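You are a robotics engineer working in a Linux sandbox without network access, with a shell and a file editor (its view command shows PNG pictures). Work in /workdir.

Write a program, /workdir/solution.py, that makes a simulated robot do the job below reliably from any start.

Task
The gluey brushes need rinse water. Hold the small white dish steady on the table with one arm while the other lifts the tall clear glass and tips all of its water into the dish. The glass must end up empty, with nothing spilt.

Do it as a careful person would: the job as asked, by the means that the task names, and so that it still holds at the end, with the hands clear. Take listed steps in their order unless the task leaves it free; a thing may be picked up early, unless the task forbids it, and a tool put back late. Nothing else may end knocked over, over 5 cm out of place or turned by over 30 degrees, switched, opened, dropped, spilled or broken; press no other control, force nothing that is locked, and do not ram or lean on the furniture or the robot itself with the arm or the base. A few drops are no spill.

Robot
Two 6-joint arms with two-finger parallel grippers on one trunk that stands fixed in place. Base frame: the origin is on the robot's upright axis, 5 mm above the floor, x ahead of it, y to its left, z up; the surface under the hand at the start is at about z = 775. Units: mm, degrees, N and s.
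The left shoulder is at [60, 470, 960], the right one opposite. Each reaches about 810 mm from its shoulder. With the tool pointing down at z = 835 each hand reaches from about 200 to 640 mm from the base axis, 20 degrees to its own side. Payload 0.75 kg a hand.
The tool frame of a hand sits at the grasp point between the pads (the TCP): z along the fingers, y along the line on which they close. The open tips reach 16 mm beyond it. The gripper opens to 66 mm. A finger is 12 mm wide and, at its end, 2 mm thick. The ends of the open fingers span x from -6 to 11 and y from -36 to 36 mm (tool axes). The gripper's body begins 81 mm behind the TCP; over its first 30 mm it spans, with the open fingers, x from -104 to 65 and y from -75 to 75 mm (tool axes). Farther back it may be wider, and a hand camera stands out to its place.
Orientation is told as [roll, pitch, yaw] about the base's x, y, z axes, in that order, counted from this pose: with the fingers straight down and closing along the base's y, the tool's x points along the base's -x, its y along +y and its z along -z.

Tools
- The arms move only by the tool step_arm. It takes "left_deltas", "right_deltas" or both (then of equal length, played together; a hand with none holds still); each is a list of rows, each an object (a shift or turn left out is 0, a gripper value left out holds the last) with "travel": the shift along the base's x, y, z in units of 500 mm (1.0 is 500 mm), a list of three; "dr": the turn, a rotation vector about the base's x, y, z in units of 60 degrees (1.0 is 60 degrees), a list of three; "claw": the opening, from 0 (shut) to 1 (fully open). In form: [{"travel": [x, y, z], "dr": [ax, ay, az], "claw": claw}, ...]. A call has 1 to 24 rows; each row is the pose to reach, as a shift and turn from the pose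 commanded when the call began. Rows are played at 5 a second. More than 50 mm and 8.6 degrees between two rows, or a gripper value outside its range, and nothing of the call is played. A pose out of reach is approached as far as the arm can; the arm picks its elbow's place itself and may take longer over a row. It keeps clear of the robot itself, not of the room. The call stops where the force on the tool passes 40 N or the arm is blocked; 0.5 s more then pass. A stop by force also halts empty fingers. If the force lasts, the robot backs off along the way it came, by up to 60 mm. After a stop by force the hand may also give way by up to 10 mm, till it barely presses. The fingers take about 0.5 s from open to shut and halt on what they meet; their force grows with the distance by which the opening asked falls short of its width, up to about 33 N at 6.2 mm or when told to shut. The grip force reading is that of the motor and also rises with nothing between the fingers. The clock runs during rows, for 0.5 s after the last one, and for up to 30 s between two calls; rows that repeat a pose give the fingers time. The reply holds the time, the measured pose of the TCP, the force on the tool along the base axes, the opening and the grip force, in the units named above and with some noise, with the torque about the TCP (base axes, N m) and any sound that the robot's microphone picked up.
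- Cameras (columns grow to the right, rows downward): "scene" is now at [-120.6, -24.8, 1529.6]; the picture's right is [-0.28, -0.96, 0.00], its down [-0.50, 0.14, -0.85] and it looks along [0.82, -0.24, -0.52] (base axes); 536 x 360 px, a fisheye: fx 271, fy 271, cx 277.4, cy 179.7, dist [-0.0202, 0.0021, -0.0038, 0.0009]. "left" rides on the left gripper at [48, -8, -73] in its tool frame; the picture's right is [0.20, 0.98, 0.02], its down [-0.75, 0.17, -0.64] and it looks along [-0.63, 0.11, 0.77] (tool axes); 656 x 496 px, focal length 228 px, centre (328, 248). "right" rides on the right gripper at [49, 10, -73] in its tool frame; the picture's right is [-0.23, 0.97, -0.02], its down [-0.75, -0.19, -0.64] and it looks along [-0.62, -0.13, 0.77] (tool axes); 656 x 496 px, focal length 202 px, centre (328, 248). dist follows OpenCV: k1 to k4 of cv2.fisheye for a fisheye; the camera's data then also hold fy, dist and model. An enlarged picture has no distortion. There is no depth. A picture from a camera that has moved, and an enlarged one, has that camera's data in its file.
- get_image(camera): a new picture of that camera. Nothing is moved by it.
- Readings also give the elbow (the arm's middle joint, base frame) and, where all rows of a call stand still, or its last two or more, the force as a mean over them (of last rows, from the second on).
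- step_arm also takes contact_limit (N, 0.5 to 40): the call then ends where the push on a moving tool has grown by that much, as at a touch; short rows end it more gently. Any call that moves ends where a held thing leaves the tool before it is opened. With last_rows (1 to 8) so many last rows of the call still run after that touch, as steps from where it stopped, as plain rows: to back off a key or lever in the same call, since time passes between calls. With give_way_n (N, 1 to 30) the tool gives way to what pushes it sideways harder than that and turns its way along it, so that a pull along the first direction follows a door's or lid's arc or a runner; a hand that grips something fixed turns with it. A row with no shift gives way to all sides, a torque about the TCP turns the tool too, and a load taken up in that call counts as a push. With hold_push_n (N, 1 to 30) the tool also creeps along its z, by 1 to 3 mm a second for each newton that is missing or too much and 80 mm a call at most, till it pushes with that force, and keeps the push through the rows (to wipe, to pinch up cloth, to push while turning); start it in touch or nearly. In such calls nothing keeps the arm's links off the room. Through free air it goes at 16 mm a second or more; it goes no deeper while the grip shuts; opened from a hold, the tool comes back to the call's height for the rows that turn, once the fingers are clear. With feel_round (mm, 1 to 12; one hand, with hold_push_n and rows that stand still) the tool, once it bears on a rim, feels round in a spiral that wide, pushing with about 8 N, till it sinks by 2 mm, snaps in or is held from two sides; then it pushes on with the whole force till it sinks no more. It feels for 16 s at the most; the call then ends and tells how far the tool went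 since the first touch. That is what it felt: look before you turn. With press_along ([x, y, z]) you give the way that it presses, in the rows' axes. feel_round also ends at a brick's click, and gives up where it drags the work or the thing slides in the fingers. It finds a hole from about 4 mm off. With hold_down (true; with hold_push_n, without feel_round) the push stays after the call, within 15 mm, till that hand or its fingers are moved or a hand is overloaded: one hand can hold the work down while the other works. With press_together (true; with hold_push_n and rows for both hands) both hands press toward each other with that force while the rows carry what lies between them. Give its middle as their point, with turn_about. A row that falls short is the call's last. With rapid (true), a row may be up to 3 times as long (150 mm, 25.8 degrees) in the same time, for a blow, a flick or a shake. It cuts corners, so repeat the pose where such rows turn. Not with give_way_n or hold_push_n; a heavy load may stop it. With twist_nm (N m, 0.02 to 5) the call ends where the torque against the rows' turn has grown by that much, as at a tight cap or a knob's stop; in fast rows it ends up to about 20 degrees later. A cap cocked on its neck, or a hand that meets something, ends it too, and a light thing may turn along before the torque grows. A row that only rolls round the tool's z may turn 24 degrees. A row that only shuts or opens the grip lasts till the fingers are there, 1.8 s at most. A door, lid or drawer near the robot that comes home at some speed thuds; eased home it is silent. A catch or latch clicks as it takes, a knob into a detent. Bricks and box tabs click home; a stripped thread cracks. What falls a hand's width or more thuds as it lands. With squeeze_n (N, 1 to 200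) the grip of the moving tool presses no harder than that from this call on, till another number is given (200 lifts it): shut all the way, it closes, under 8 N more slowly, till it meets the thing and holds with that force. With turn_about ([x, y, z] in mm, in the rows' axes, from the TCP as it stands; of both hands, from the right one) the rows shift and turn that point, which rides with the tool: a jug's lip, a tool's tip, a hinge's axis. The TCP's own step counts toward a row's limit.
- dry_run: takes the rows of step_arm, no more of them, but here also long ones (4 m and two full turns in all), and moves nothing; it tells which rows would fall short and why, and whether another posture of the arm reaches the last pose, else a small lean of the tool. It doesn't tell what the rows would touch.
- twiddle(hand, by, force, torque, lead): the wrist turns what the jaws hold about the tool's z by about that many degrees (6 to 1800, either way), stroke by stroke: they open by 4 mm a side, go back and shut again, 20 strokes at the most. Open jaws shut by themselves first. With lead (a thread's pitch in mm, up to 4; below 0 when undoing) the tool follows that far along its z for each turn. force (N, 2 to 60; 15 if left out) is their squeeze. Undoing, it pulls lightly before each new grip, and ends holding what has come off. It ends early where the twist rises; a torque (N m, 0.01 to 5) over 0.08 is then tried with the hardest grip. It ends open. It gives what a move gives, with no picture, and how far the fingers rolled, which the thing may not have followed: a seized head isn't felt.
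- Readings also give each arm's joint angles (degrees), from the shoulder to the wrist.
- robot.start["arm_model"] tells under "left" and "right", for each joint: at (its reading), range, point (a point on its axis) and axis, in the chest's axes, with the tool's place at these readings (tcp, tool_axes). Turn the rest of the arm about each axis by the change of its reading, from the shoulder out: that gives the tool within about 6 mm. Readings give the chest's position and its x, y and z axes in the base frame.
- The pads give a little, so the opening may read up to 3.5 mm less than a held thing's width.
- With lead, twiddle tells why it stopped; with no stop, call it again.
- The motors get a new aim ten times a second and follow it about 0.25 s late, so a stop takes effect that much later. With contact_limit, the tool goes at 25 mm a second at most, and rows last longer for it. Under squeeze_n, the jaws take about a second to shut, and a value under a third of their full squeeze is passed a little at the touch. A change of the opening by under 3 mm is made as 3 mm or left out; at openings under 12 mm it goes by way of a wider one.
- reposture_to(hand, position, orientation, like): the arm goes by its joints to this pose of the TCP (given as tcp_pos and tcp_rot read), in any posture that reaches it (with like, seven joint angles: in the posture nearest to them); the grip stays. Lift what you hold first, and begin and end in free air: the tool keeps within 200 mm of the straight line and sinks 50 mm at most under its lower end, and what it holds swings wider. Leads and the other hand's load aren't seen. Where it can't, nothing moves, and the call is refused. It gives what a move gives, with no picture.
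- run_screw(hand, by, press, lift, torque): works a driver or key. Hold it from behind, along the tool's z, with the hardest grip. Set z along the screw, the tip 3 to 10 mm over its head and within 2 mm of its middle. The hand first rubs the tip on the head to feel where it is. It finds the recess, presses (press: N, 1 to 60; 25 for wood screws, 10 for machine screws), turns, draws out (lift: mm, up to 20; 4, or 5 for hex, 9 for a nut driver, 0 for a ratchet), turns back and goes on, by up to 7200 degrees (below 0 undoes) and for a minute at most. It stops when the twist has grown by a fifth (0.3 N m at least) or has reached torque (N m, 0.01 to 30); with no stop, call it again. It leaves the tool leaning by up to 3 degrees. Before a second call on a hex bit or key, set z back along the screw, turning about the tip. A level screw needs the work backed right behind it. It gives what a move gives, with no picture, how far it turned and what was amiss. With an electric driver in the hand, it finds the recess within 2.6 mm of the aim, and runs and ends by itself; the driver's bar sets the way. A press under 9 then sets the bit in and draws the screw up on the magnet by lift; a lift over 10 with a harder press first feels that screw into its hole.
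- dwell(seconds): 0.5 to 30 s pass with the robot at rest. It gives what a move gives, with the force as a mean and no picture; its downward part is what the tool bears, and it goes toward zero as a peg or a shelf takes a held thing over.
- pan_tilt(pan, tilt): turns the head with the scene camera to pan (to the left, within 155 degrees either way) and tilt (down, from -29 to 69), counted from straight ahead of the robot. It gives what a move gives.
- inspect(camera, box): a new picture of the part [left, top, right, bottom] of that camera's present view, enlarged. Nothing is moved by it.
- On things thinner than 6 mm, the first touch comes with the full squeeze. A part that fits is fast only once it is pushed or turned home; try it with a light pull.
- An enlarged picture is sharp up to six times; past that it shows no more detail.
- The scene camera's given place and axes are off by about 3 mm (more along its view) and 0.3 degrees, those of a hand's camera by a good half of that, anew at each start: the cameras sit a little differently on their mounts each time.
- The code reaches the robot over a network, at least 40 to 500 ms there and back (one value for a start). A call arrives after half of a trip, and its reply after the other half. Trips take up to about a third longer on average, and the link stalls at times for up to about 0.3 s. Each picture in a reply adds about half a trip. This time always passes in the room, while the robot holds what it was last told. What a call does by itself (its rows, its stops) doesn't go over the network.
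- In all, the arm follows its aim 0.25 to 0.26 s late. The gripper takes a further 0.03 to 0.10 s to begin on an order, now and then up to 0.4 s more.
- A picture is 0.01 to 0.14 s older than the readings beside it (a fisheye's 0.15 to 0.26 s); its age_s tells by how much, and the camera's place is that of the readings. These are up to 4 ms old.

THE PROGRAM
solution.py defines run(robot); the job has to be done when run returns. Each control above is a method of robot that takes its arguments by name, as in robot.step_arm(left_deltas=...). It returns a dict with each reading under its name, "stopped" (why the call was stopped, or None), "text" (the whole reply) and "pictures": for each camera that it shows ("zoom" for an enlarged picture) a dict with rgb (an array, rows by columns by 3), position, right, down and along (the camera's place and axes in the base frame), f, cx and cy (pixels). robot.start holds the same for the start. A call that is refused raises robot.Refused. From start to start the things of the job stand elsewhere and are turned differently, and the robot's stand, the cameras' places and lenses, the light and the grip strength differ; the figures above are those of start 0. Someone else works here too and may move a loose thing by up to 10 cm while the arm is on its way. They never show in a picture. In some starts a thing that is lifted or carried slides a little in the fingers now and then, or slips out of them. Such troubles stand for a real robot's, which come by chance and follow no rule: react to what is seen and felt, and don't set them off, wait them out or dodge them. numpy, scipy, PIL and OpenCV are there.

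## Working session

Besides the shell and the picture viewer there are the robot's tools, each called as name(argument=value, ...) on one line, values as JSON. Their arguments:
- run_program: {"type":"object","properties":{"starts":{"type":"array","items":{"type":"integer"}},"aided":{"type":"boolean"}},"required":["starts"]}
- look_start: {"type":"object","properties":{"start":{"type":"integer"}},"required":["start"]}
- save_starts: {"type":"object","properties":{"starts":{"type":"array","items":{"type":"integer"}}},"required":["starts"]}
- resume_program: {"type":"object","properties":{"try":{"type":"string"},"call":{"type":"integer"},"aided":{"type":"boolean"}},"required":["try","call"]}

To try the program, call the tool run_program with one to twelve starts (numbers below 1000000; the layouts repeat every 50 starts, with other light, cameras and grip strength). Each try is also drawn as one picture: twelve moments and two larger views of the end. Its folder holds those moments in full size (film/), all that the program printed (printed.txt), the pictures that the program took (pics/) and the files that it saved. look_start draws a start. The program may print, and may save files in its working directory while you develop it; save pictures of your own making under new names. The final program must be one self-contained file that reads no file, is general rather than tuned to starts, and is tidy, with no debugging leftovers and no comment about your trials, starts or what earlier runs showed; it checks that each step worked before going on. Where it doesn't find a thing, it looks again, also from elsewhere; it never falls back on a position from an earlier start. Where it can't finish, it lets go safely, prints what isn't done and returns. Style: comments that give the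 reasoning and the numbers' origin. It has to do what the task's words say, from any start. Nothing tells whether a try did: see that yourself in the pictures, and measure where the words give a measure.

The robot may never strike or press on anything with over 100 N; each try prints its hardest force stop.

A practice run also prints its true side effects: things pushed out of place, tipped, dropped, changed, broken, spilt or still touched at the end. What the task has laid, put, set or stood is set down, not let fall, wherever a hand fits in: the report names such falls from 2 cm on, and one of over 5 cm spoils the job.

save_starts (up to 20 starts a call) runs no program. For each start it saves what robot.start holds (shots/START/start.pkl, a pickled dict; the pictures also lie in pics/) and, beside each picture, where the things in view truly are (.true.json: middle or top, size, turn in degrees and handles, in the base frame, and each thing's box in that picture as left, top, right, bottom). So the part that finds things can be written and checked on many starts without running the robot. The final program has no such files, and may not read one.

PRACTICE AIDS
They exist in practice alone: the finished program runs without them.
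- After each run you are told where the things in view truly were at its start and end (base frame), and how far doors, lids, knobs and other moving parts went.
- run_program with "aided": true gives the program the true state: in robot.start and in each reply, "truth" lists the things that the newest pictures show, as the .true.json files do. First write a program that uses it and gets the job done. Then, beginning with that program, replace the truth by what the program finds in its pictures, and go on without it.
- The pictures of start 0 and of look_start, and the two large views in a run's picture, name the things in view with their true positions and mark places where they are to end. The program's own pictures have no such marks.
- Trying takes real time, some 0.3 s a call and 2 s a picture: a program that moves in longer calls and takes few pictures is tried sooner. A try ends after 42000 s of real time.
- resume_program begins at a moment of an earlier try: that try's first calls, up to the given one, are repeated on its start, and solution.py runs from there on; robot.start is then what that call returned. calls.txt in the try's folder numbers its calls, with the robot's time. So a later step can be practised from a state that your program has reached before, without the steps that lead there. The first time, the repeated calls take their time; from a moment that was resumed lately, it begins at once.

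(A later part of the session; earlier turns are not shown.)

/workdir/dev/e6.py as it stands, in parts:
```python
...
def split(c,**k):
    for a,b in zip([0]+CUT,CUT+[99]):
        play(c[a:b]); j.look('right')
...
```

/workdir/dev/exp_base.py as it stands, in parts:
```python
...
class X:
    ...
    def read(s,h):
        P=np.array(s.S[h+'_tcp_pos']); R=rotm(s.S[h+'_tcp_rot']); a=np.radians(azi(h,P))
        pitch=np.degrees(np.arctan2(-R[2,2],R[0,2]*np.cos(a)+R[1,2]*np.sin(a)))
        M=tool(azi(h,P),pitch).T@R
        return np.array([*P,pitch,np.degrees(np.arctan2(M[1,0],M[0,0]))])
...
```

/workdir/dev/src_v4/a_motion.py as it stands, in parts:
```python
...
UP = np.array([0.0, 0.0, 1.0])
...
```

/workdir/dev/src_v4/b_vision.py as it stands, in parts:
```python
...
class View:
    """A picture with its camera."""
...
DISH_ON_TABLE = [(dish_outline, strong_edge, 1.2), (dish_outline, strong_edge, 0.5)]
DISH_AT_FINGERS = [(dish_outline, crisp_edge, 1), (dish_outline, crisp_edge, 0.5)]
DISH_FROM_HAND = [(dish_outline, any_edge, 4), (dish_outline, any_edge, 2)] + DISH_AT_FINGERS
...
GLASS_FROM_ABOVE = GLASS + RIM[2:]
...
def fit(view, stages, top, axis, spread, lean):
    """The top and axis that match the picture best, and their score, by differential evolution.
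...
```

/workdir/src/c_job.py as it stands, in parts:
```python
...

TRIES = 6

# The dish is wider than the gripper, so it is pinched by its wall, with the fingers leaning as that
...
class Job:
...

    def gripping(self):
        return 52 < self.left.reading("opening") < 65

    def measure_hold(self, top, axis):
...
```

View /workdir/runs/057_start108/film.png

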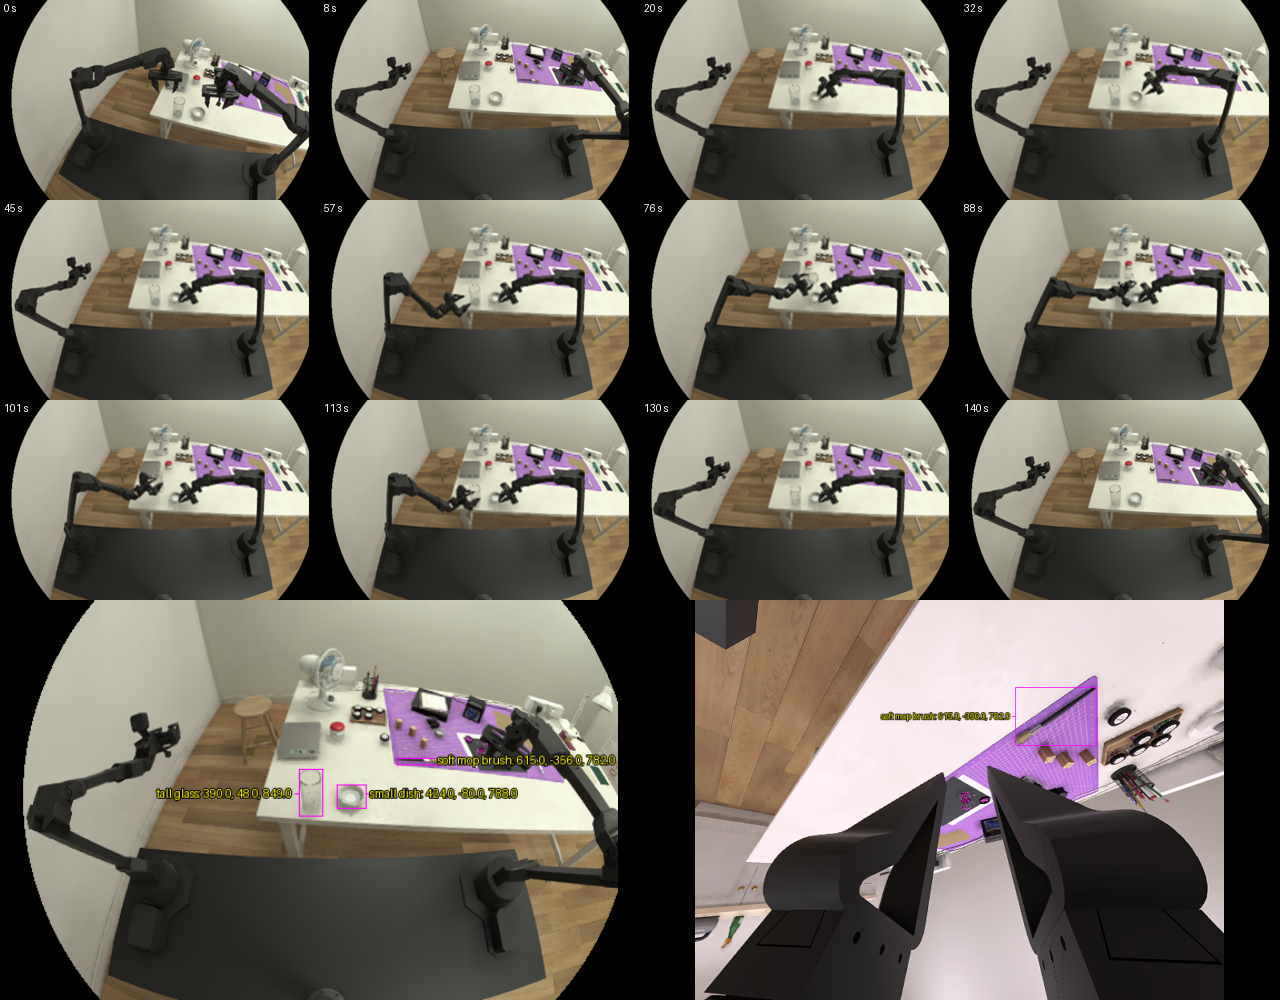

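```bash
cd /workdir && ls runs/057_start108 runs/057_start108/film; ls runs/057_start108/pics | grep -v json | tr '\n' ' '; head -34 runs/057_start108/calls.txt | cut -c1-110
```

```text
runs/057_start108:
calls.txt
film
film.png
pics
printed.txt
solution.py

runs/057_start108/film:
00_0s.png
01_8s.png
02_20s.png
03_32s.png
04_45s.png
05_57s.png
06_76s.png
07_88s.png
08_101s.png
09_113s.png
10_130s.png
11_140s.png
000_left.png 000_right.png 000_scene.png 006_scene.png 007_zoom.png 008_zoom.png 009_zoom.png 010_zoom.png 011_zoom.png 012_zoom.png 017_right.png 020_right.png 026_zoom.png 027_zoom.png 028_zoom.png 029_zoom.png 030_zoom.png 031_zoom.png 036_right.png 038_right.png 045_zoom.png 046_zoom.png 047_zoom.png 048_zoom.png 052_zoom.png 054_zoom.png 056_left.png 059_left.png 061_left.png 065_left.png 066_left.png 069_left.png 072_left.png 074_left.png 075_zoom.png 078_zoom.png 079_zoom.png 081_zoom.png 084_zoom.png 091_left.png 094_left.png 096_left.png 122_zoom.png 123_zoom.png 124_zoom.png 125_zoom.png 126_zoom.png 127_zoom.png 128_zoom.png 129_zoom.png 1 3.1 s reposture_to
2 5.0 s reposture_to
3 6.7 s step_arm
4 8.0 s pan_tilt
5 8.1 s get_image
6 8.3 s inspect
7 8.6 s inspect
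8 9.0 s inspect
9 9.4 s inspect
10 9.7 s inspect
11 10.1 s inspect
12 10.4 s dry_run
13 14.0 s step_arm
14 15.4 s step_arm
15 15.6 s get_image
16 17.2 s step_arm
17 18.7 s step_arm
18 18.8 s get_image
19 20.4 s step_arm
20 21.8 s step_arm
21 25.9 s step_arm
22 26.0 s inspect
23 26.4 s inspect
24 26.8 s inspect
25 27.1 s inspect
26 27.5 s inspect
27 27.9 s inspect
28 28.2 s dry_run
29 31.9 s step_arm
30 33.4 s step_arm
31 33.5 s get_image
32 35.1 s step_arm
33 35.3 s get_image
34 37.1 s step_arm
```

```bash
cd /workdir && python3 - <<'E'
from PIL import Image
ims=[Image.open(f'runs/057_start108/pics/{n}_right.png').crop((128,60,528,360)) for n in('017','020','036','038')]
m=Image.new('RGB',(800,600))
for i,a in enumerate(ims): m.paste(a,(400*(i%2),300*(i//2)))
m.save('dev/m1.png')
E
```

```text
(no output)
```

View /workdir/dev/m1.png

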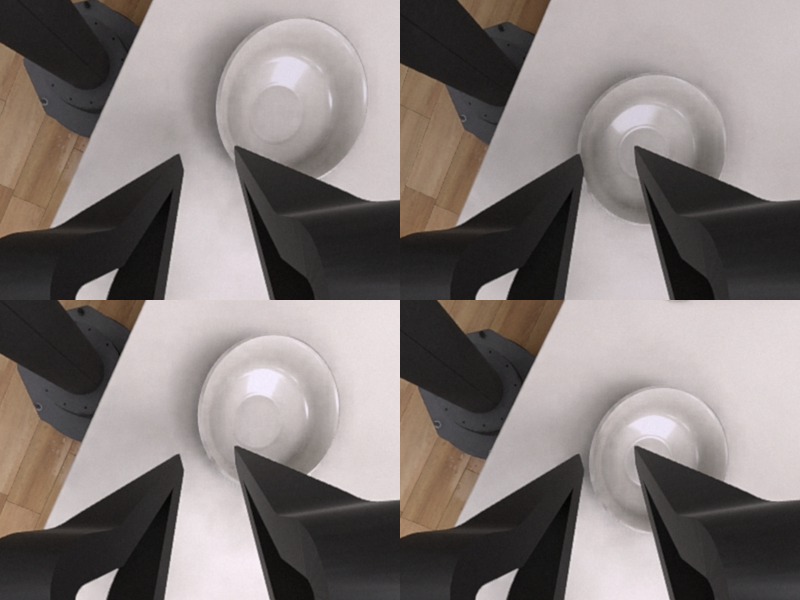

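```bash
cd /workdir && cat runs/057_start108/pics/017_right.json | tr -d ' \n'; echo; cat > dev/refit.py <<'E'
import json,numpy as np
from PIL import Image
src=''.join(open(f'/workdir/src/{n}.py').read() for n in('a_motion','b_vision','c_job')); exec(src)
np.set_printoptions(precision=2,suppress=True)
def pic(run,n):
    d=json.load(open(f'/workdir/runs/{run}/pics/{n}.json')); d['rgb']=np.array(Image.open(f'/workdir/runs/{run}/pics/{n}.png').convert('RGB')); return View(d)
E
python3 - <<'E'
exec(open('/workdir/dev/refit.py').read())
R='057_start108'
g,_,s=fit(pic(R,'009_zoom'),GLASS_FROM_ABOVE,np.array([390,51,924.]),UP,10,0); print(g,s)
d,_,s=fit(pic(R,'012_zoom'),DISH_ON_TABLE,np.array([431,-83,g[2]-121]),UP,np.array([8,8,0]),0); print(d,s)
for a,b in(('017','020'),('036','038')):
    t,ax,s=fit(pic(R,a+'_right'),DISH_FROM_HAND,d,UP,10,3); print(a,t,ax,s)
    t2,_,s=fit(pic(R,b+'_right'),DISH_AT_FINGERS,t,ax,3,0); print(b,t2,t2-t,s)
E
```

```text
{"position":[397.6,-138.1,928.3],"right":[0.9638,0.2561,0.0749],"down":[0.2487,-0.9638,0.096],"along":[0.0968,-0.0738,-0.9926],"f":202.6,"cx":328.0,"cy":248.0,"age_s":0.045}
[386.95  52.12 925.46] 0.9342311
[426.96 -81.96 804.46] 0.595751
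017 [453.69 -83.43 813.32] [0.12 0.03 0.99] 0.34889576
020 [442.43 -83.62 817.24] [-11.26  -0.19   3.92] 0.3358636
036 [445.98 -86.79 815.09] [ 0.01 -0.06  1.  ] 0.49382314
038 [443.49 -88.35 813.08] [-2.48 -1.56 -2.01] 0.3884988
```

run_program(starts=[112,113,114,115,116,117,118,120,121,122,123,124], aided=false)

```text
start 112: the program ran to its end; ended at 146 s after 90 calls; force stops 0; side effects: none; picture: runs/058_start112/film.png
truly, at the start (base frame, mm): tall glass middle [468.0, 49.0, 856.0], turned -163.0 degrees; small dish middle [357.0, -3.0, 795.0], turned 21.0 degrees; soft mop brush middle [531.0, -184.0, 789.0], turned -168.0 degrees; heart stamp middle [591.0, -151.0, 805.0], turned -138.0 degrees; kitchen scale tare button middle [541.0, 246.0, 800.0], slid to -0.0 (shut 0.0, open 2.0); jar lid middle [637.0, -52.0, 804.0], turned -77.0 degrees
truly, at the end (base frame, mm): tall glass middle [471.0, 46.0, 856.0], turned -156.0 degrees; small dish middle [358.0, -3.0, 795.0], turned 22.0 degrees; kitchen scale middle [631.0, 294.0, 790.0], turned -95.0 degrees; magenta flake jar middle [625.0, -501.0, 797.0], turned -89.0 degrees; soft mop brush middle [531.0, -184.0, 789.0], turned -168.0 degrees; ring stamp middle [610.0, -266.0, 805.0], turned -118.0 degrees; large black card middle [643.0, -599.0, 784.0], its own corners [[520.0, -469.0, 784.0], [551.0, -753.0, 783.0], [765.0, -730.0, 784.0], [735.0, -446.0, 784.0]], 100% lying open; paper sheet middle [662.0, -569.0, 783.0], its own corners [[538.0, -443.0, 783.0], [572.0, -720.0, 783.0], [787.0, -694.0, 783.0], [752.0, -417.0, 783.0]], 100% lying open
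truly, parts that move: kitchen scale tare button slides from 0 (shut) to 2 (open) mm: -0 at the start, -0 to -0 on the way, -0 at the end; dial turns from 0 (shut) to 355 (open) degrees: 0 at the start, 0 to 0 on the way, 0 at the end
Done: the glass stands empty, its water is in the dish.

start 113: the program ran to its end; ended at 259 s after 170 calls; force stops 0; side effects: none; picture: runs/058_start113/film.png
truly, at the start (base frame, mm): tall glass middle [477.0, 159.0, 863.0], turned 117.0 degrees; small dish middle [443.0, -111.0, 802.0], turned -63.0 degrees; kitchen scale tare button middle [561.0, 214.0, 807.0], slid to -0.0 (shut 0.0, open 2.0); kitchen scale middle [656.0, 252.0, 797.0], turned -101.0 degrees; soft mop brush middle [564.0, -215.0, 796.0], turned -13.0 degrees; dial middle [711.0, 92.0, 836.0], turned to 0.0 degrees (shut 0.0, open 355.0)
truly, at the end (base frame, mm): tall glass middle [474.0, 162.0, 863.0], turned 120.0 degrees; small dish middle [457.0, -50.0, 802.0], turned -65.0 degrees; magenta flake jar middle [618.0, -541.0, 804.0], turned -96.0 degrees; kitchen scale tare button middle [561.0, 214.0, 807.0], slid to -0.0 (shut 0.0, open 2.0); soft mop brush middle [564.0, -215.0, 796.0], turned -13.0 degrees; kitchen scale middle [656.0, 252.0, 797.0], turned -101.0 degrees; ring stamp middle [635.0, -297.0, 812.0], turned -74.0 degrees; large black card middle [623.0, -641.0, 791.0], its own corners [[518.0, -496.0, 791.0], [512.0, -782.0, 790.0], [728.0, -786.0, 791.0], [734.0, -501.0, 791.0]], 100% lying open; paper sheet middle [646.0, -613.0, 790.0], its own corners [[539.0, -473.0, 790.0], [537.0, -752.0, 790.0], [753.0, -753.0, 790.0], [755.0, -474.0, 790.0]], 100% lying open; paper sheet middle [655.0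, -615.0, 790.0], its own corners [[548.0, -474.0, 790.0], [546.0, -754.0, 790.0], [762.0, -755.0, 793.0], [764.0, -476.0, 790.0]], 100% lying open
truly, parts that move: kitchen scale tare button slides from 0 (shut) to 2 (open) mm: -0 at the start, -0 to -0 on the way, -0 at the end; dial turns from 0 (shut) to 355 (open) degrees: 0 at the start, 0 to 0 on the way, 0 at the end
Trying again: the dish is not where it was.
Trying again: the glass has slid in the fingers.
Trying again: the glass has slid in the fingers.
Done: the glass stands empty, its water is in the dish.

start 114: the program ran to its end; ended at 123 s after 100 calls; force stops 0; side effects: none; picture: runs/058_start114/film.png
truly, at the start (base frame, mm): tall glass middle [305.0, 90.0, 850.0], turned 42.0 degrees; small dish middle [453.0, -75.0, 789.0], turned 95.0 degrees; kitchen scale tare button middle [567.0, 185.0, 794.0], slid to -0.0 (shut 0.0, open 2.0); dial middle [659.0, 95.0, 822.0], turned to 0.0 degrees (shut 0.0, open 355.0); soft mop brush middle [540.0, -210.0, 782.0], turned -174.0 degrees; kitchen scale middle [642.0, 255.0, 784.0], turned -80.0 degrees; kitchen timer middle [659.0, 95.0, 792.0], turned -91.0 degrees
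truly, at the end (base frame, mm): tall glass middle [302.0, 93.0, 850.0], turned 46.0 degrees; small dish middle [453.0, -73.0, 789.0], turned 96.0 degrees; kitchen scale middle [642.0, 255.0, 784.0], turned -80.0 degrees; soft mop brush middle [540.0, -210.0, 782.0], turned -174.0 degrees; ring stamp middle [625.0, -266.0, 799.0], turned -38.0 degrees; large black card middle [604.0, -635.0, 778.0], its own corners [[497.0, -491.0, 777.0], [495.0, -777.0, 777.0], [711.0, -778.0, 778.0], [713.0, -492.0, 778.0]], 100% lying open; paper sheet middle [627.0, -606.0, 777.0], its own corners [[517.0, -467.0, 777.0], [520.0, -747.0, 777.0], [736.0, -745.0, 777.0], [733.0, -465.0, 777.0]], 100% lying open; paper sheet middle [636.0, -608.0, 777.0], its own corners [[526.0, -469.0, 777.0], [529.0, -748.0, 777.0], [745.0, -746.0, 780.0], [742.0, -467.0, 777.0]], 100% lying open
truly, parts that move: kitchen scale tare button slides from 0 (shut) to 2 (open) mm: -0 at the start, -0 to -0 on the way, -0 at the end; dial turns from 0 (shut) to 355 (open) degrees: 0 at the start, 0 to 0 on the way, 0 at the end
Done: the glass stands empty, its water is in the dish.

start 115: the program ran to its end; ended at 149 s after 90 calls; force stops 0; side effects: none; picture: runs/058_start115/film.png
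truly, at the start (base frame, mm): tall glass middle [459.0, 172.0, 862.0], turned -58.0 degrees; small dish middle [342.0, -4.0, 802.0], turned 155.0 degrees; kitchen scale middle [635.0, 255.0, 796.0], turned -70.0 degrees; soft mop brush middle [534.0, -199.0, 796.0], turned -173.0 degrees; heart stamp middle [617.0, -134.0, 811.0], turned -82.0 degrees; dial middle [666.0, 109.0, 835.0], turned to 0.0 degrees (shut 0.0, open 355.0); ring stamp middle [608.0, -200.0, 811.0], turned -86.0 degrees; kitchen timer middle [666.0, 109.0, 804.0], turned -51.0 degrees
truly, at the end (base frame, mm): tall glass middle [459.0, 173.0, 862.0], turned -58.0 degrees; small dish middle [345.0, -3.0, 802.0], turned 155.0 degrees; magenta flake jar middle [594.0, -525.0, 804.0], turned -95.0 degrees; kitchen scale middle [635.0, 255.0, 796.0], turned -70.0 degrees; soft mop brush middle [534.0, -199.0, 796.0], turned -173.0 degrees; large black card middle [600.0, -624.0, 790.0], its own corners [[492.0, -481.0, 790.0], [492.0, -767.0, 790.0], [708.0, -768.0, 790.0], [708.0, -482.0, 790.0]], 100% lying open; paper sheet middle [623.0, -596.0, 789.0], its own corners [[513.0, -458.0, 789.0], [517.0, -737.0, 789.0], [733.0, -734.0, 789.0], [729.0, -455.0, 789.0]], 100% lying open; paper sheet middle [632.0, -597.0, 790.0], its own corners [[522.0, -459.0, 790.0], [526.0, -738.0, 790.0], [742.0, -735.0, 793.0], [738.0, -456.0, 790.0]], 100% lying open; ring stamp middle [608.0, -200.0, 811.0], turned -86.0 degrees; jar lid middle [688.0, -504.0, 796.0], turned -135.0 degrees
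truly, parts that move: dial turns from 0 (shut) to 355 (open) degrees: 0 at the start, 0 to 0 on the way, 0 at the end; kitchen scale tare button slides from 0 (shut) to 2 (open) mm: -0 at the start, -0 to -0 on the way, -0 at the end
Done: the glass stands empty, its water is in the dish.

start 116: the program ran to its end; ended at 143 s after 97 calls; force stops 0; side effects: none; picture: runs/058_start116/film.png
truly, at the start (base frame, mm): tall glass middle [413.0, 225.0, 863.0], turned 29.0 degrees; small dish middle [345.0, -260.0, 803.0], turned -178.0 degrees; kitchen scale tare button middle [531.0, 160.0, 807.0], slid to -0.0 (shut 0.0, open 2.0); soft mop brush middle [538.0, -264.0, 796.0], turned -11.0 degrees; jar lid middle [652.0, -137.0, 811.0], turned -46.0 degrees; heart stamp middle [655.0, -211.0, 812.0], turned -87.0 degrees; ring stamp middle [639.0, -306.0, 812.0], turned -58.0 degrees; dial middle [657.0, 22.0, 836.0], turned to 0.0 degrees (shut 0.0, open 355.0)
truly, at the end (base frame, mm): tall glass middle [410.0, 227.0, 863.0], turned 29.0 degrees; small dish middle [345.0, -260.0, 803.0], turned -178.0 degrees; soft mop brush middle [538.0, -264.0, 796.0], turned -11.0 degrees; magenta flake jar middle [600.0, -589.0, 805.0], turned -95.0 degrees; ring stamp middle [639.0, -306.0, 812.0], turned -58.0 degrees; kitchen scale middle [625.0, 201.0, 797.0], turned -99.0 degrees
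truly, parts that move: kitchen scale tare button slides from 0 (shut) to 2 (open) mm: -0 at the start, -0 to -0 on the way, -0 at the end; dial turns from 0 (shut) to 355 (open) degrees: 0 at the start, 0 to 0 on the way, 0 at the end
Done: the glass stands empty, its water is in the dish.

start 117: the program ran to its end; ended at 151 s after 107 calls; force stops 0; side effects: none; picture: runs/058_start117/film.png
truly, at the start (base frame, mm): tall glass middle [388.0, 96.0, 851.0], turned 89.0 degrees; small dish middle [355.0, -112.0, 790.0], turned -51.0 degrees; soft mop brush middle [546.0, -160.0, 783.0], turned -167.0 degrees; heart stamp middle [606.0, -93.0, 800.0], turned -102.0 degrees; kitchen scale tare button middle [515.0, 240.0, 795.0], slid to -0.0 (shut 0.0, open 2.0); ring stamp middle [645.0, -204.0, 800.0], turned -52.0 degrees; dial middle [642.0, 114.0, 823.0], turned to 0.0 degrees (shut 0.0, open 355.0); jar lid middle [657.0, -27.0, 799.0], turned -37.0 degrees; star stamp middle [686.0, -154.0, 800.0], turned -25.0 degrees
truly, at the end (base frame, mm): tall glass middle [390.0, 91.0, 851.0], turned 85.0 degrees; small dish middle [434.0, -83.0, 790.0], turned -47.0 degrees; kitchen scale middle [591.0, 308.0, 785.0], turned -81.0 degrees; magenta flake jar middle [652.0, -473.0, 792.0], turned -86.0 degrees; soft mop brush middle [547.0, -160.0, 783.0], turned -167.0 degrees
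truly, parts that move: kitchen scale tare button slides from 0 (shut) to 2 (open) mm: -0 at the start, -0 to -0 on the way, -0 at the end; dial turns from 0 (shut) to 355 (open) degrees: 0 at the start, 0 to 0 on the way, 0 at the end
Trying again: the dish is not where it was.
Done: the glass stands empty, its water is in the dish.

start 118: the program ran to its end; ended at 140 s after 97 calls; force stops 0; side effects: none; picture: runs/058_start118/film.png
truly, at the start (base frame, mm): tall glass middle [397.0, 137.0, 864.0], turned -103.0 degrees; small dish middle [458.0, -267.0, 804.0], turned -87.0 degrees; soft mop brush middle [532.0, -289.0, 797.0], turned -168.0 degrees; ring stamp middle [603.0, -318.0, 814.0], turned -79.0 degrees; kitchen scale tare button middle [546.0, 75.0, 808.0], slid to -0.0 (shut 0.0, open 2.0); heart stamp middle [650.0, -217.0, 814.0], turned -92.0 degrees; jar lid middle [651.0, -148.0, 812.0], turned -42.0 degrees; star stamp middle [688.0, -281.0, 814.0], turned -47.0 degrees; kitchen scale middle [595.0, 165.0, 798.0], turned -61.0 degrees
truly, at the end (base frame, mm): tall glass middle [389.0, 146.0, 864.0], turned -121.0 degrees; small dish middle [461.0, -260.0, 804.0], turned -88.0 degrees; soft mop brush middle [532.0, -289.0, 797.0], turned -169.0 degrees; ring stamp middle [603.0, -318.0, 814.0], turned -79.0 degrees; magenta flake jar middle [624.0, -606.0, 806.0], turned -89.0 degrees; kitchen scale middle [595.0, 165.0, 798.0], turned -61.0 degrees
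truly, parts that move: kitchen scale tare button slides from 0 (shut) to 2 (open) mm: -0 at the start, -0 to -0 on the way, -0 at the end; dial turns from 0 (shut) to 355 (open) degrees: 0 at the start, 0 to 0 on the way, 0 at the end
Done: the glass stands empty, its water is in the dish.

start 120: the program ran to its end; ended at 281 s after 210 calls; force stops 0; side effects: none; picture: runs/058_start120/film.png
truly, at the start (base frame, mm): tall glass middle [323.0, 156.0, 859.0], turned -9.0 degrees; small dish middle [332.0, -134.0, 799.0], turned 173.0 degrees; soft mop brush middle [553.0, -184.0, 793.0], turned -172.0 degrees; kitchen scale tare button middle [597.0, 156.0, 803.0], slid to -0.0 (shut 0.0, open 2.0)
truly, at the end (base frame, mm): tall glass middle [319.0, 155.0, 859.0], turned -39.0 degrees; small dish middle [354.0, -79.0, 799.0], turned 173.0 degrees; kitchen scale middle [626.0, 254.0, 793.0], turned -49.0 degrees; soft mop brush middle [553.0, -184.0, 793.0], turned -172.0 degrees; ring stamp middle [619.0, -248.0, 809.0], turned -64.0 degrees; large black card middle [629.0, -608.0, 787.0], its own corners [[518.0, -467.0, 787.0], [524.0, -753.0, 787.0], [740.0, -748.0, 787.0], [734.0, -462.0, 787.0]], 100% lying open; paper sheet middle [651.0, -578.0, 786.0], its own corners [[538.0, -443.0, 786.0], [548.0, -722.0, 786.0], [764.0, -714.0, 786.0], [754.0, -435.0, 786.0]], 100% lying open; paper sheet middle [660.0, -580.0, 787.0], its own corners [[547.0, -444.0, 787.0], [557.0, -723.0, 787.0], [773.0, -715.0, 790.0], [763.0, -436.0, 787.0]], 100% lying open
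truly, parts that move: kitchen scale tare button slides from 0 (shut) to 2 (open) mm: -0 at the start, -0 to -0 on the way, -0 at the end; dial turns from 0 (shut) to 355 (open) degrees: 0 at the start, 0 to 0 on the way, 0 at the end
Trying again: the dish is not where it was.
Trying again: the glass has slid in the fingers.
Trying again: the glass has slid in the fingers.
Trying again: the glass has slid in the fingers.
Done: the glass stands empty, its water is in the dish.

start 121: the program ran to its end; ended at 126 s after 97 calls; force stops 0; side effects: none; picture: runs/058_start121/film.png
truly, at the start (base frame, mm): tall glass middle [383.0, 203.0, 859.0], turned -18.0 degrees; small dish middle [349.0, -109.0, 798.0], turned 120.0 degrees; kitchen scale tare button middle [597.0, 249.0, 803.0], slid to -0.0 (shut 0.0, open 2.0); soft mop brush middle [562.0, -177.0, 791.0], turned -173.0 degrees; ring stamp middle [613.0, -185.0, 808.0], turned -66.0 degrees; dial middle [695.0, 135.0, 831.0], turned to 0.0 degrees (shut 0.0, open 355.0)
truly, at the end (base frame, mm): tall glass middle [381.0, 205.0, 859.0], turned -15.0 degrees; small dish middle [353.0, -102.0, 798.0], turned 127.0 degrees; kitchen scale tare button middle [597.0, 249.0, 803.0], slid to -0.0 (shut 0.0, open 2.0); kitchen scale middle [686.0, 300.0, 793.0], turned -93.0 degrees; magenta flake jar middle [629.0, -500.0, 800.0], turned -93.0 degrees; soft mop brush middle [562.0, -177.0, 791.0], turned -173.0 degrees; large black card middle [638.0, -600.0, 787.0], its own corners [[527.0, -459.0, 786.0], [534.0, -745.0, 786.0], [750.0, -740.0, 787.0], [743.0, -454.0, 787.0]], 100% lying open; paper sheet middle [661.0, -571.0, 786.0], its own corners [[547.0,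 -435.0, 786.0], [558.0, -715.0, 786.0], [774.0, -706.0, 786.0], [763.0, -427.0, 786.0]], 100% lying open; paper sheet middle [669.0, -572.0, 786.0], its own corners [[556.0, -436.0, 786.0], [567.0, -716.0, 786.0], [783.0, -707.0, 789.0], [772.0, -428.0, 786.0]], 100% lying open
truly, parts that move: kitchen scale tare button slides from 0 (shut) to 2 (open) mm: -0 at the start, -0 to -0 on the way, -0 at the end; dial turns from 0 (shut) to 355 (open) degrees: 0 at the start, 0 to 0 on the way, 0 at the end
Done: the glass stands empty, its water is in the dish.

start 122: the program ran to its end; ended at 288 s after 164 calls; force stops 0; side effects: none; picture: runs/058_start122/film.png
truly, at the start (base frame, mm): tall glass middle [281.0, 18.0, 859.0], turned -109.0 degrees; small dish middle [358.0, -183.0, 799.0], turned -87.0 degrees; kitchen scale tare button middle [548.0, 183.0, 803.0], slid to -0.0 (shut 0.0, open 2.0); dial middle [626.0, 91.0, 832.0], turned to 0.0 degrees (shut 0.0, open 355.0); kitchen timer middle [626.0, 91.0, 801.0], turned -81.0 degrees; soft mop brush middle [543.0, -204.0, 792.0], turned -166.0 degrees; jar lid middle [641.0, -58.0, 807.0], turned -33.0 degrees; empty jar middle [641.0, -58.0, 798.0], turned -33.0 degrees
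truly, at the end (base frame, mm): tall glass middle [280.0, 13.0, 859.0], turned -108.0 degrees; small dish middle [360.0, -179.0, 799.0], turned -84.0 degrees; kitchen scale middle [617.0, 259.0, 793.0], turned -75.0 degrees; soft mop brush middle [543.0, -204.0, 792.0], turned -166.0 degrees
truly, parts that move: kitchen scale tare button slides from 0 (shut) to 2 (open) mm: -0 at the start, -0 to -0 on the way, -0 at the end; dial turns from 0 (shut) to 355 (open) degrees: 0 at the start, 0 to 0 on the way, 0 at the end
Trying again: the glass has slid in the fingers.
Trying again: the glass has slid in the fingers.
Done: the glass stands empty, its water is in the dish.

start 123: the program ran to its end; ended at 145 s after 109 calls; force stops 0; side effects: none; picture: runs/058_start123/film.png
truly, at the start (base frame, mm): tall glass middle [437.0, 77.0, 852.0], turned 72.0 degrees; small dish middle [376.0, -66.0, 792.0], turned -105.0 degrees; kitchen scale tare button middle [574.0, 218.0, 796.0], slid to -0.0 (shut 0.0, open 2.0); dial middle [667.0, 116.0, 825.0], turned to 0.0 degrees (shut 0.0, open 355.0); soft mop brush middle [534.0, -193.0, 786.0], turned -9.0 degrees; kitchen timer middle [667.0, 116.0, 794.0], turned -37.0 degrees; kitchen scale middle [653.0, 282.0, 786.0], turned -84.0 degrees
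truly, at the end (base frame, mm): tall glass middle [442.0, 75.0, 852.0], turned 74.0 degrees; small dish middle [388.0, -117.0, 792.0], turned -108.0 degrees; kitchen scale middle [653.0, 282.0, 786.0], turned -84.0 degrees; magenta flake jar middle [616.0, -513.0, 794.0], turned -91.0 degrees; soft mop brush middle [534.0, -193.0, 786.0], turned -9.0 degrees; ring stamp middle [620.0, -258.0, 801.0], turned -19.0 degrees; large black card middle [629.0, -613.0, 780.0], its own corners [[512.0, -476.0, 780.0], [530.0, -762.0, 780.0], [745.0, -749.0, 780.0], [728.0, -463.0, 780.0]], 100% lying open; paper sheet middle [650.0, -583.0, 779.0], its own corners [[531.0, -452.0, 779.0], [553.0, -730.0, 779.0], [768.0, -713.0, 779.0], [747.0, -435.0, 779.0]], 100% lying open; paper sheet middle [659.0, -583.0, 780.0], its own corners [[540.0, -452.0, 779.0], [562.0, -731.0, 779.0], [777.0, -714.0, 782.0], [756.0, -436.0, 780.0]], 100% lying open
truly, parts that move: kitchen scale tare button slides from 0 (shut) to 2 (open) mm: -0 at the start, -0 to -0 on the way, -0 at the end; dial turns from 0 (shut) to 355 (open) degrees: 0 at the start, 0 to 0 on the way, 0 at the end
Trying again: the dish is not where it was.
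Done: the glass stands empty, its water is in the dish.

start 124: the program ran to its end; ended at 143 s after 107 calls; force stops 0; side effects: none; picture: runs/058_start124/film.png
truly, at the start (base frame, mm): tall glass middle [471.0, 298.0, 862.0], turned -164.0 degrees; small dish middle [430.0, -105.0, 802.0], turned 128.0 degrees; soft mop brush middle [552.0, -186.0, 796.0], turned -13.0 degrees; heart stamp middle [633.0, -174.0, 811.0], turned -144.0 degrees
truly, at the end (base frame, mm): tall glass middle [469.0, 301.0, 862.0], turned -166.0 degrees; small dish middle [445.0, -45.0, 802.0], turned 127.0 degrees; kitchen scale middle [705.0, 269.0, 796.0], turned -104.0 degrees; ring stamp middle [608.0, -267.0, 811.0], turned -70.0 degrees; soft mop brush middle [552.0, -186.0, 796.0], turned -13.0 degrees; large black card middle [620.0, -610.0, 790.0], its own corners [[512.0, -467.0, 790.0], [512.0, -753.0, 790.0], [728.0, -754.0, 790.0], [728.0, -468.0, 790.0]], 100% lying open; paper sheet middle [643.0, -582.0, 789.0], its own corners [[533.0, -444.0, 789.0], [537.0, -723.0, 789.0], [753.0, -720.0, 789.0], [749.0, -441.0, 789.0]], 100% lying open; paper sheet middle [652.0, -583.0, 790.0], its own corners [[542.0, -445.0, 789.0], [546.0, -724.0, 789.0], [762.0, -721.0, 792.0], [758.0, -442.0, 790.0]], 100% lying open
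truly, parts that move: kitchen scale tare button slides from 0 (shut) to 2 (open) mm: -0 at the start, -0 to -0 on the way, -0 at the end; dial turns from 0 (shut) to 355 (open) degrees: 0 at the start, 0 to 0 on the way, 0 at the end
Trying again: the dish is not where it was.
Done: the glass stands empty, its water is in the dish.
```

```bash
cd /workdir && ls runs/058_start120/pics | grep left.png | tr '\n' ' '; python3 - <<'E'
import glob,json
from PIL import Image,ImageDraw
fs=sorted(glob.glob('runs/058_start120/pics/*_left.png'))[1:]
m=Image.new('RGB',(7*219,165*((len(fs)+6)//7)))
for i,f in enumerate(fs):
    a=Image.open(f).convert('RGB').resize((219,165)); p=json.load(open(f[:-3]+'json'))['position']
    ImageDraw.Draw(a).text((2,2),f.split('/')[-1][:3]+' '+str([round(x) for x in p]),fill=(255,0,0))
    m.paste(a,(219*(i%7),165*(i//7)))
m.save('dev/m1.png')
E
```

```text
000_left.png 055_left.png 058_left.png 060_left.png 062_left.png 065_left.png 067_left.png 069_left.png 073_left.png 074_left.png 076_left.png 100_left.png 102_left.png 105_left.png 107_left.png 110_left.png 113_left.png 114_left.png 117_left.png 141_left.png 143_left.png 146_left.png 149_left.png 150_left.png 153_left.png 178_left.png 180_left.png 182_left.png 185_left.png 186_left.png 190_left.png 192_left.png 194_left.png 209_left.png 212_left.png 214_left.png 
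```

View /workdir/dev/m1.png

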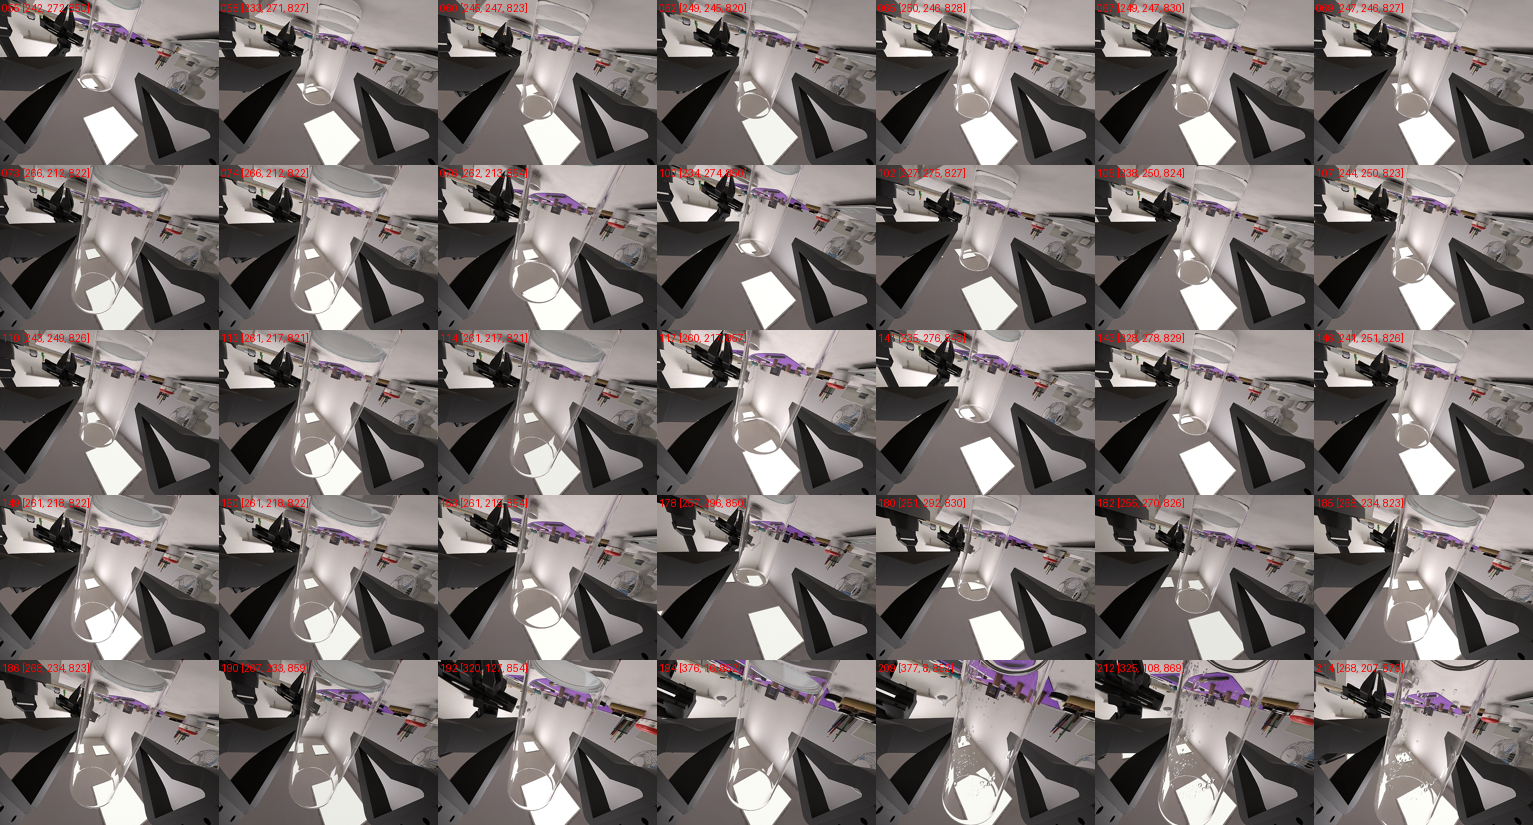

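```bash
cd /workdir && cat dev/res.py; cat > dev/yaw.py <<'E'
import pickle,glob,sys,numpy as np
for pat in sys.argv[1:]:
  for f in sorted(glob.glob(f'runs/{pat}/log.pkl')):
    L=pickle.load(open(f,'rb')); y0=None; last=None; out=[]
    for e in L:
        t=e.get('T',{}).get('tall glass')
        if not t or t['tilt']>20 or e['call'] not in('get_image','inspect','step_arm') or t['at']!=e['n']: continue
        tag=e['tag']
        if y0 is None: y0=last=t['yaw']
        d=(t['yaw']-last+180)%360-180
        if abs(d)>=4 and not any(k in tag for k in('carry','aim','roll_by')) and not tag.endswith('put_back/check_hold/measure_hold/glass_from_hand'): out.append(f"{e['n']}:{'/'.join(tag.split('/')[-2:])}:{d:.0f}")
        last=t['yaw']
    tot=(last-y0+180)%360-180
    if abs(tot)>=9: print(f.split('/')[1],tot,' '.join(out))
E
python3 dev/yaw.py '051*' '054*' '055*' '056*'
```

```text
"""res.py RUN N 'code' : build solution.py that restores the Job after call N of RUN and executes code with j=Job"""
import sys,pickle,os,textwrap,numpy as np
run,N,code=sys.argv[1],int(sys.argv[2]),sys.argv[3]
if os.path.exists(code): code=open(code).read()
code='\n'.join(sys.argv[4:]+[code])
cache=f'/workdir/runs/{run}/state{N}.txt'
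if not os.path.exists(cache):
    src=open(f'/workdir/runs/{run}/solution.py').read()
    G={}; exec(src,G)
    L=[e for e in pickle.load(open(f'/workdir/runs/{run}/log.pkl','rb')) if 'n' in e]
    class Stop(BaseException): pass
    class Fake:
        class Refused(Exception): pass
        start=dict(L[0].get('start') or pickle.load(open('/workdir/shots/'+run.split('start')[1]+'/start.pkl','rb'))); i=0
        def __getattr__(s,name):
            def f(**k):
                if s.i>=N: raise Stop
                e=L[s.i]; s.i+=1; assert e['call']==name,(e['call'],name,s.i)
                return dict(e['state'],pictures=e['pictures'],text=e['text'],stopped=e['stopped'])
            return f
    j=G['Job'](Fake())
    try: j.work()
    except Stop: pass
    S={k:v for k,v in vars(j).items() if k not in('robot','state','left','right','scene')}
    A={s:{k:v for k,v in vars(getattr(j,s)).items() if k!='job'} for s in('left','right')}
    np.set_printoptions(precision=10,threshold=100000)
    open(cache,'w').write(repr((S,A)))
body=''.join(open('/workdir/src/'+f).read() for f in('a_motion.py','b_vision.py','c_job.py'))
body+=f'''

def run(robot):
    from numpy import array
    _S,_A={open(cache).read()}
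    j=Job(robot); vars(j).update(_S); vars(j.left).update(_A['left']); vars(j.right).update(_A['right'])
    j.scene=j.look('scene')
{textwrap.indent(code,'    ')}
'''+open('/workdir/dev/tail.py').read()
compile(body,'x','exec'); open('/workdir/solution.py','w').write(body)
051_start56 -11.0 62:take_glass/move:-10
051_start57 -17.0 39:take_glass/move:-13 43:take_glass/move:-5
051_start61 -46.0 38:take_glass/move:-12 61:free_left/move:-23 79:take_glass/move:-13
054_start70 -53.0 56:take_glass/move:-9 78:free_left/move:-19 95:take_glass/move:-9 99:take_glass/move:4 125:take_glass/move:-11
054_start72 63.0 40:take_glass/move:-16 44:take_glass/move:-6 55:withdraw/sweep:89
054_start76 -64.0 62:free_left/move:-7 81:take_glass/move:-13 124:take_glass/move:-13
054_start77 -12.0 
055_start72 -23.0 40:take_glass/move:-10 44:take_glass/move:-4 54:free_left/move:4 73:take_glass/move:-5 124:free_left/grip:5 146:take_glass/move:-4
055_start80 -17.0 51:free_left/move:-29
```

```bash
cd /workdir && python3 - <<'E'
import glob,json,pickle,collections
C=collections.Counter(); starts=set()
for f in glob.glob('shots/*/pics/*.true.json')+glob.glob('shots/*/*.true.json'):
    d=json.load(open(f)); d=d if isinstance(d,list) else d.get('things',[])
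    for t in d:
        if t['name'] in('tall glass','small dish') and (f.split('/')[1],t['name']) not in starts:
            starts.add((f.split('/')[1],t['name'])); C[(t['name'],tuple(t['size']))]+=1
for f in glob.glob('runs/05[1456]*/log.pkl'):
    L=pickle.load(open(f,'rb'))
    for n,t in L[8]['T'].items(): C[(n,tuple(t['size']))]+=1
for k in sorted(C): print(k,C[k])
E
python3 - <<'E'
p='/workdir/src/c_job.py'; s=open(p).read()
def rep(a,b):
    global s
    assert s.count(a)==1,a
    s=s.replace(a,b)
rep("TRIES = 6\n","TRIES = 10  # generous, since each moved thing and each slide of the glass costs one\n")
rep("""    def gripping(self):
        return""","""    def gripping(self):
        \"\"\"The glass is 62 mm wide; the pads give a little, and wide open they read 66.\"\"\"
        return""")
open(p,'w').write(s)
E
cat src/a_motion.py src/b_vision.py src/c_job.py > solution.py && python3 -m py_compile solution.py && awk 'length>120' solution.py; python3 -m pyflakes solution.py 2>&1 | head
```

```text
('small dish', (90.0, 88.0, 29.0)) 86
('tall glass', (64.0, 62.0, 150.0)) 86
python3.13: No module named pyflakes
```

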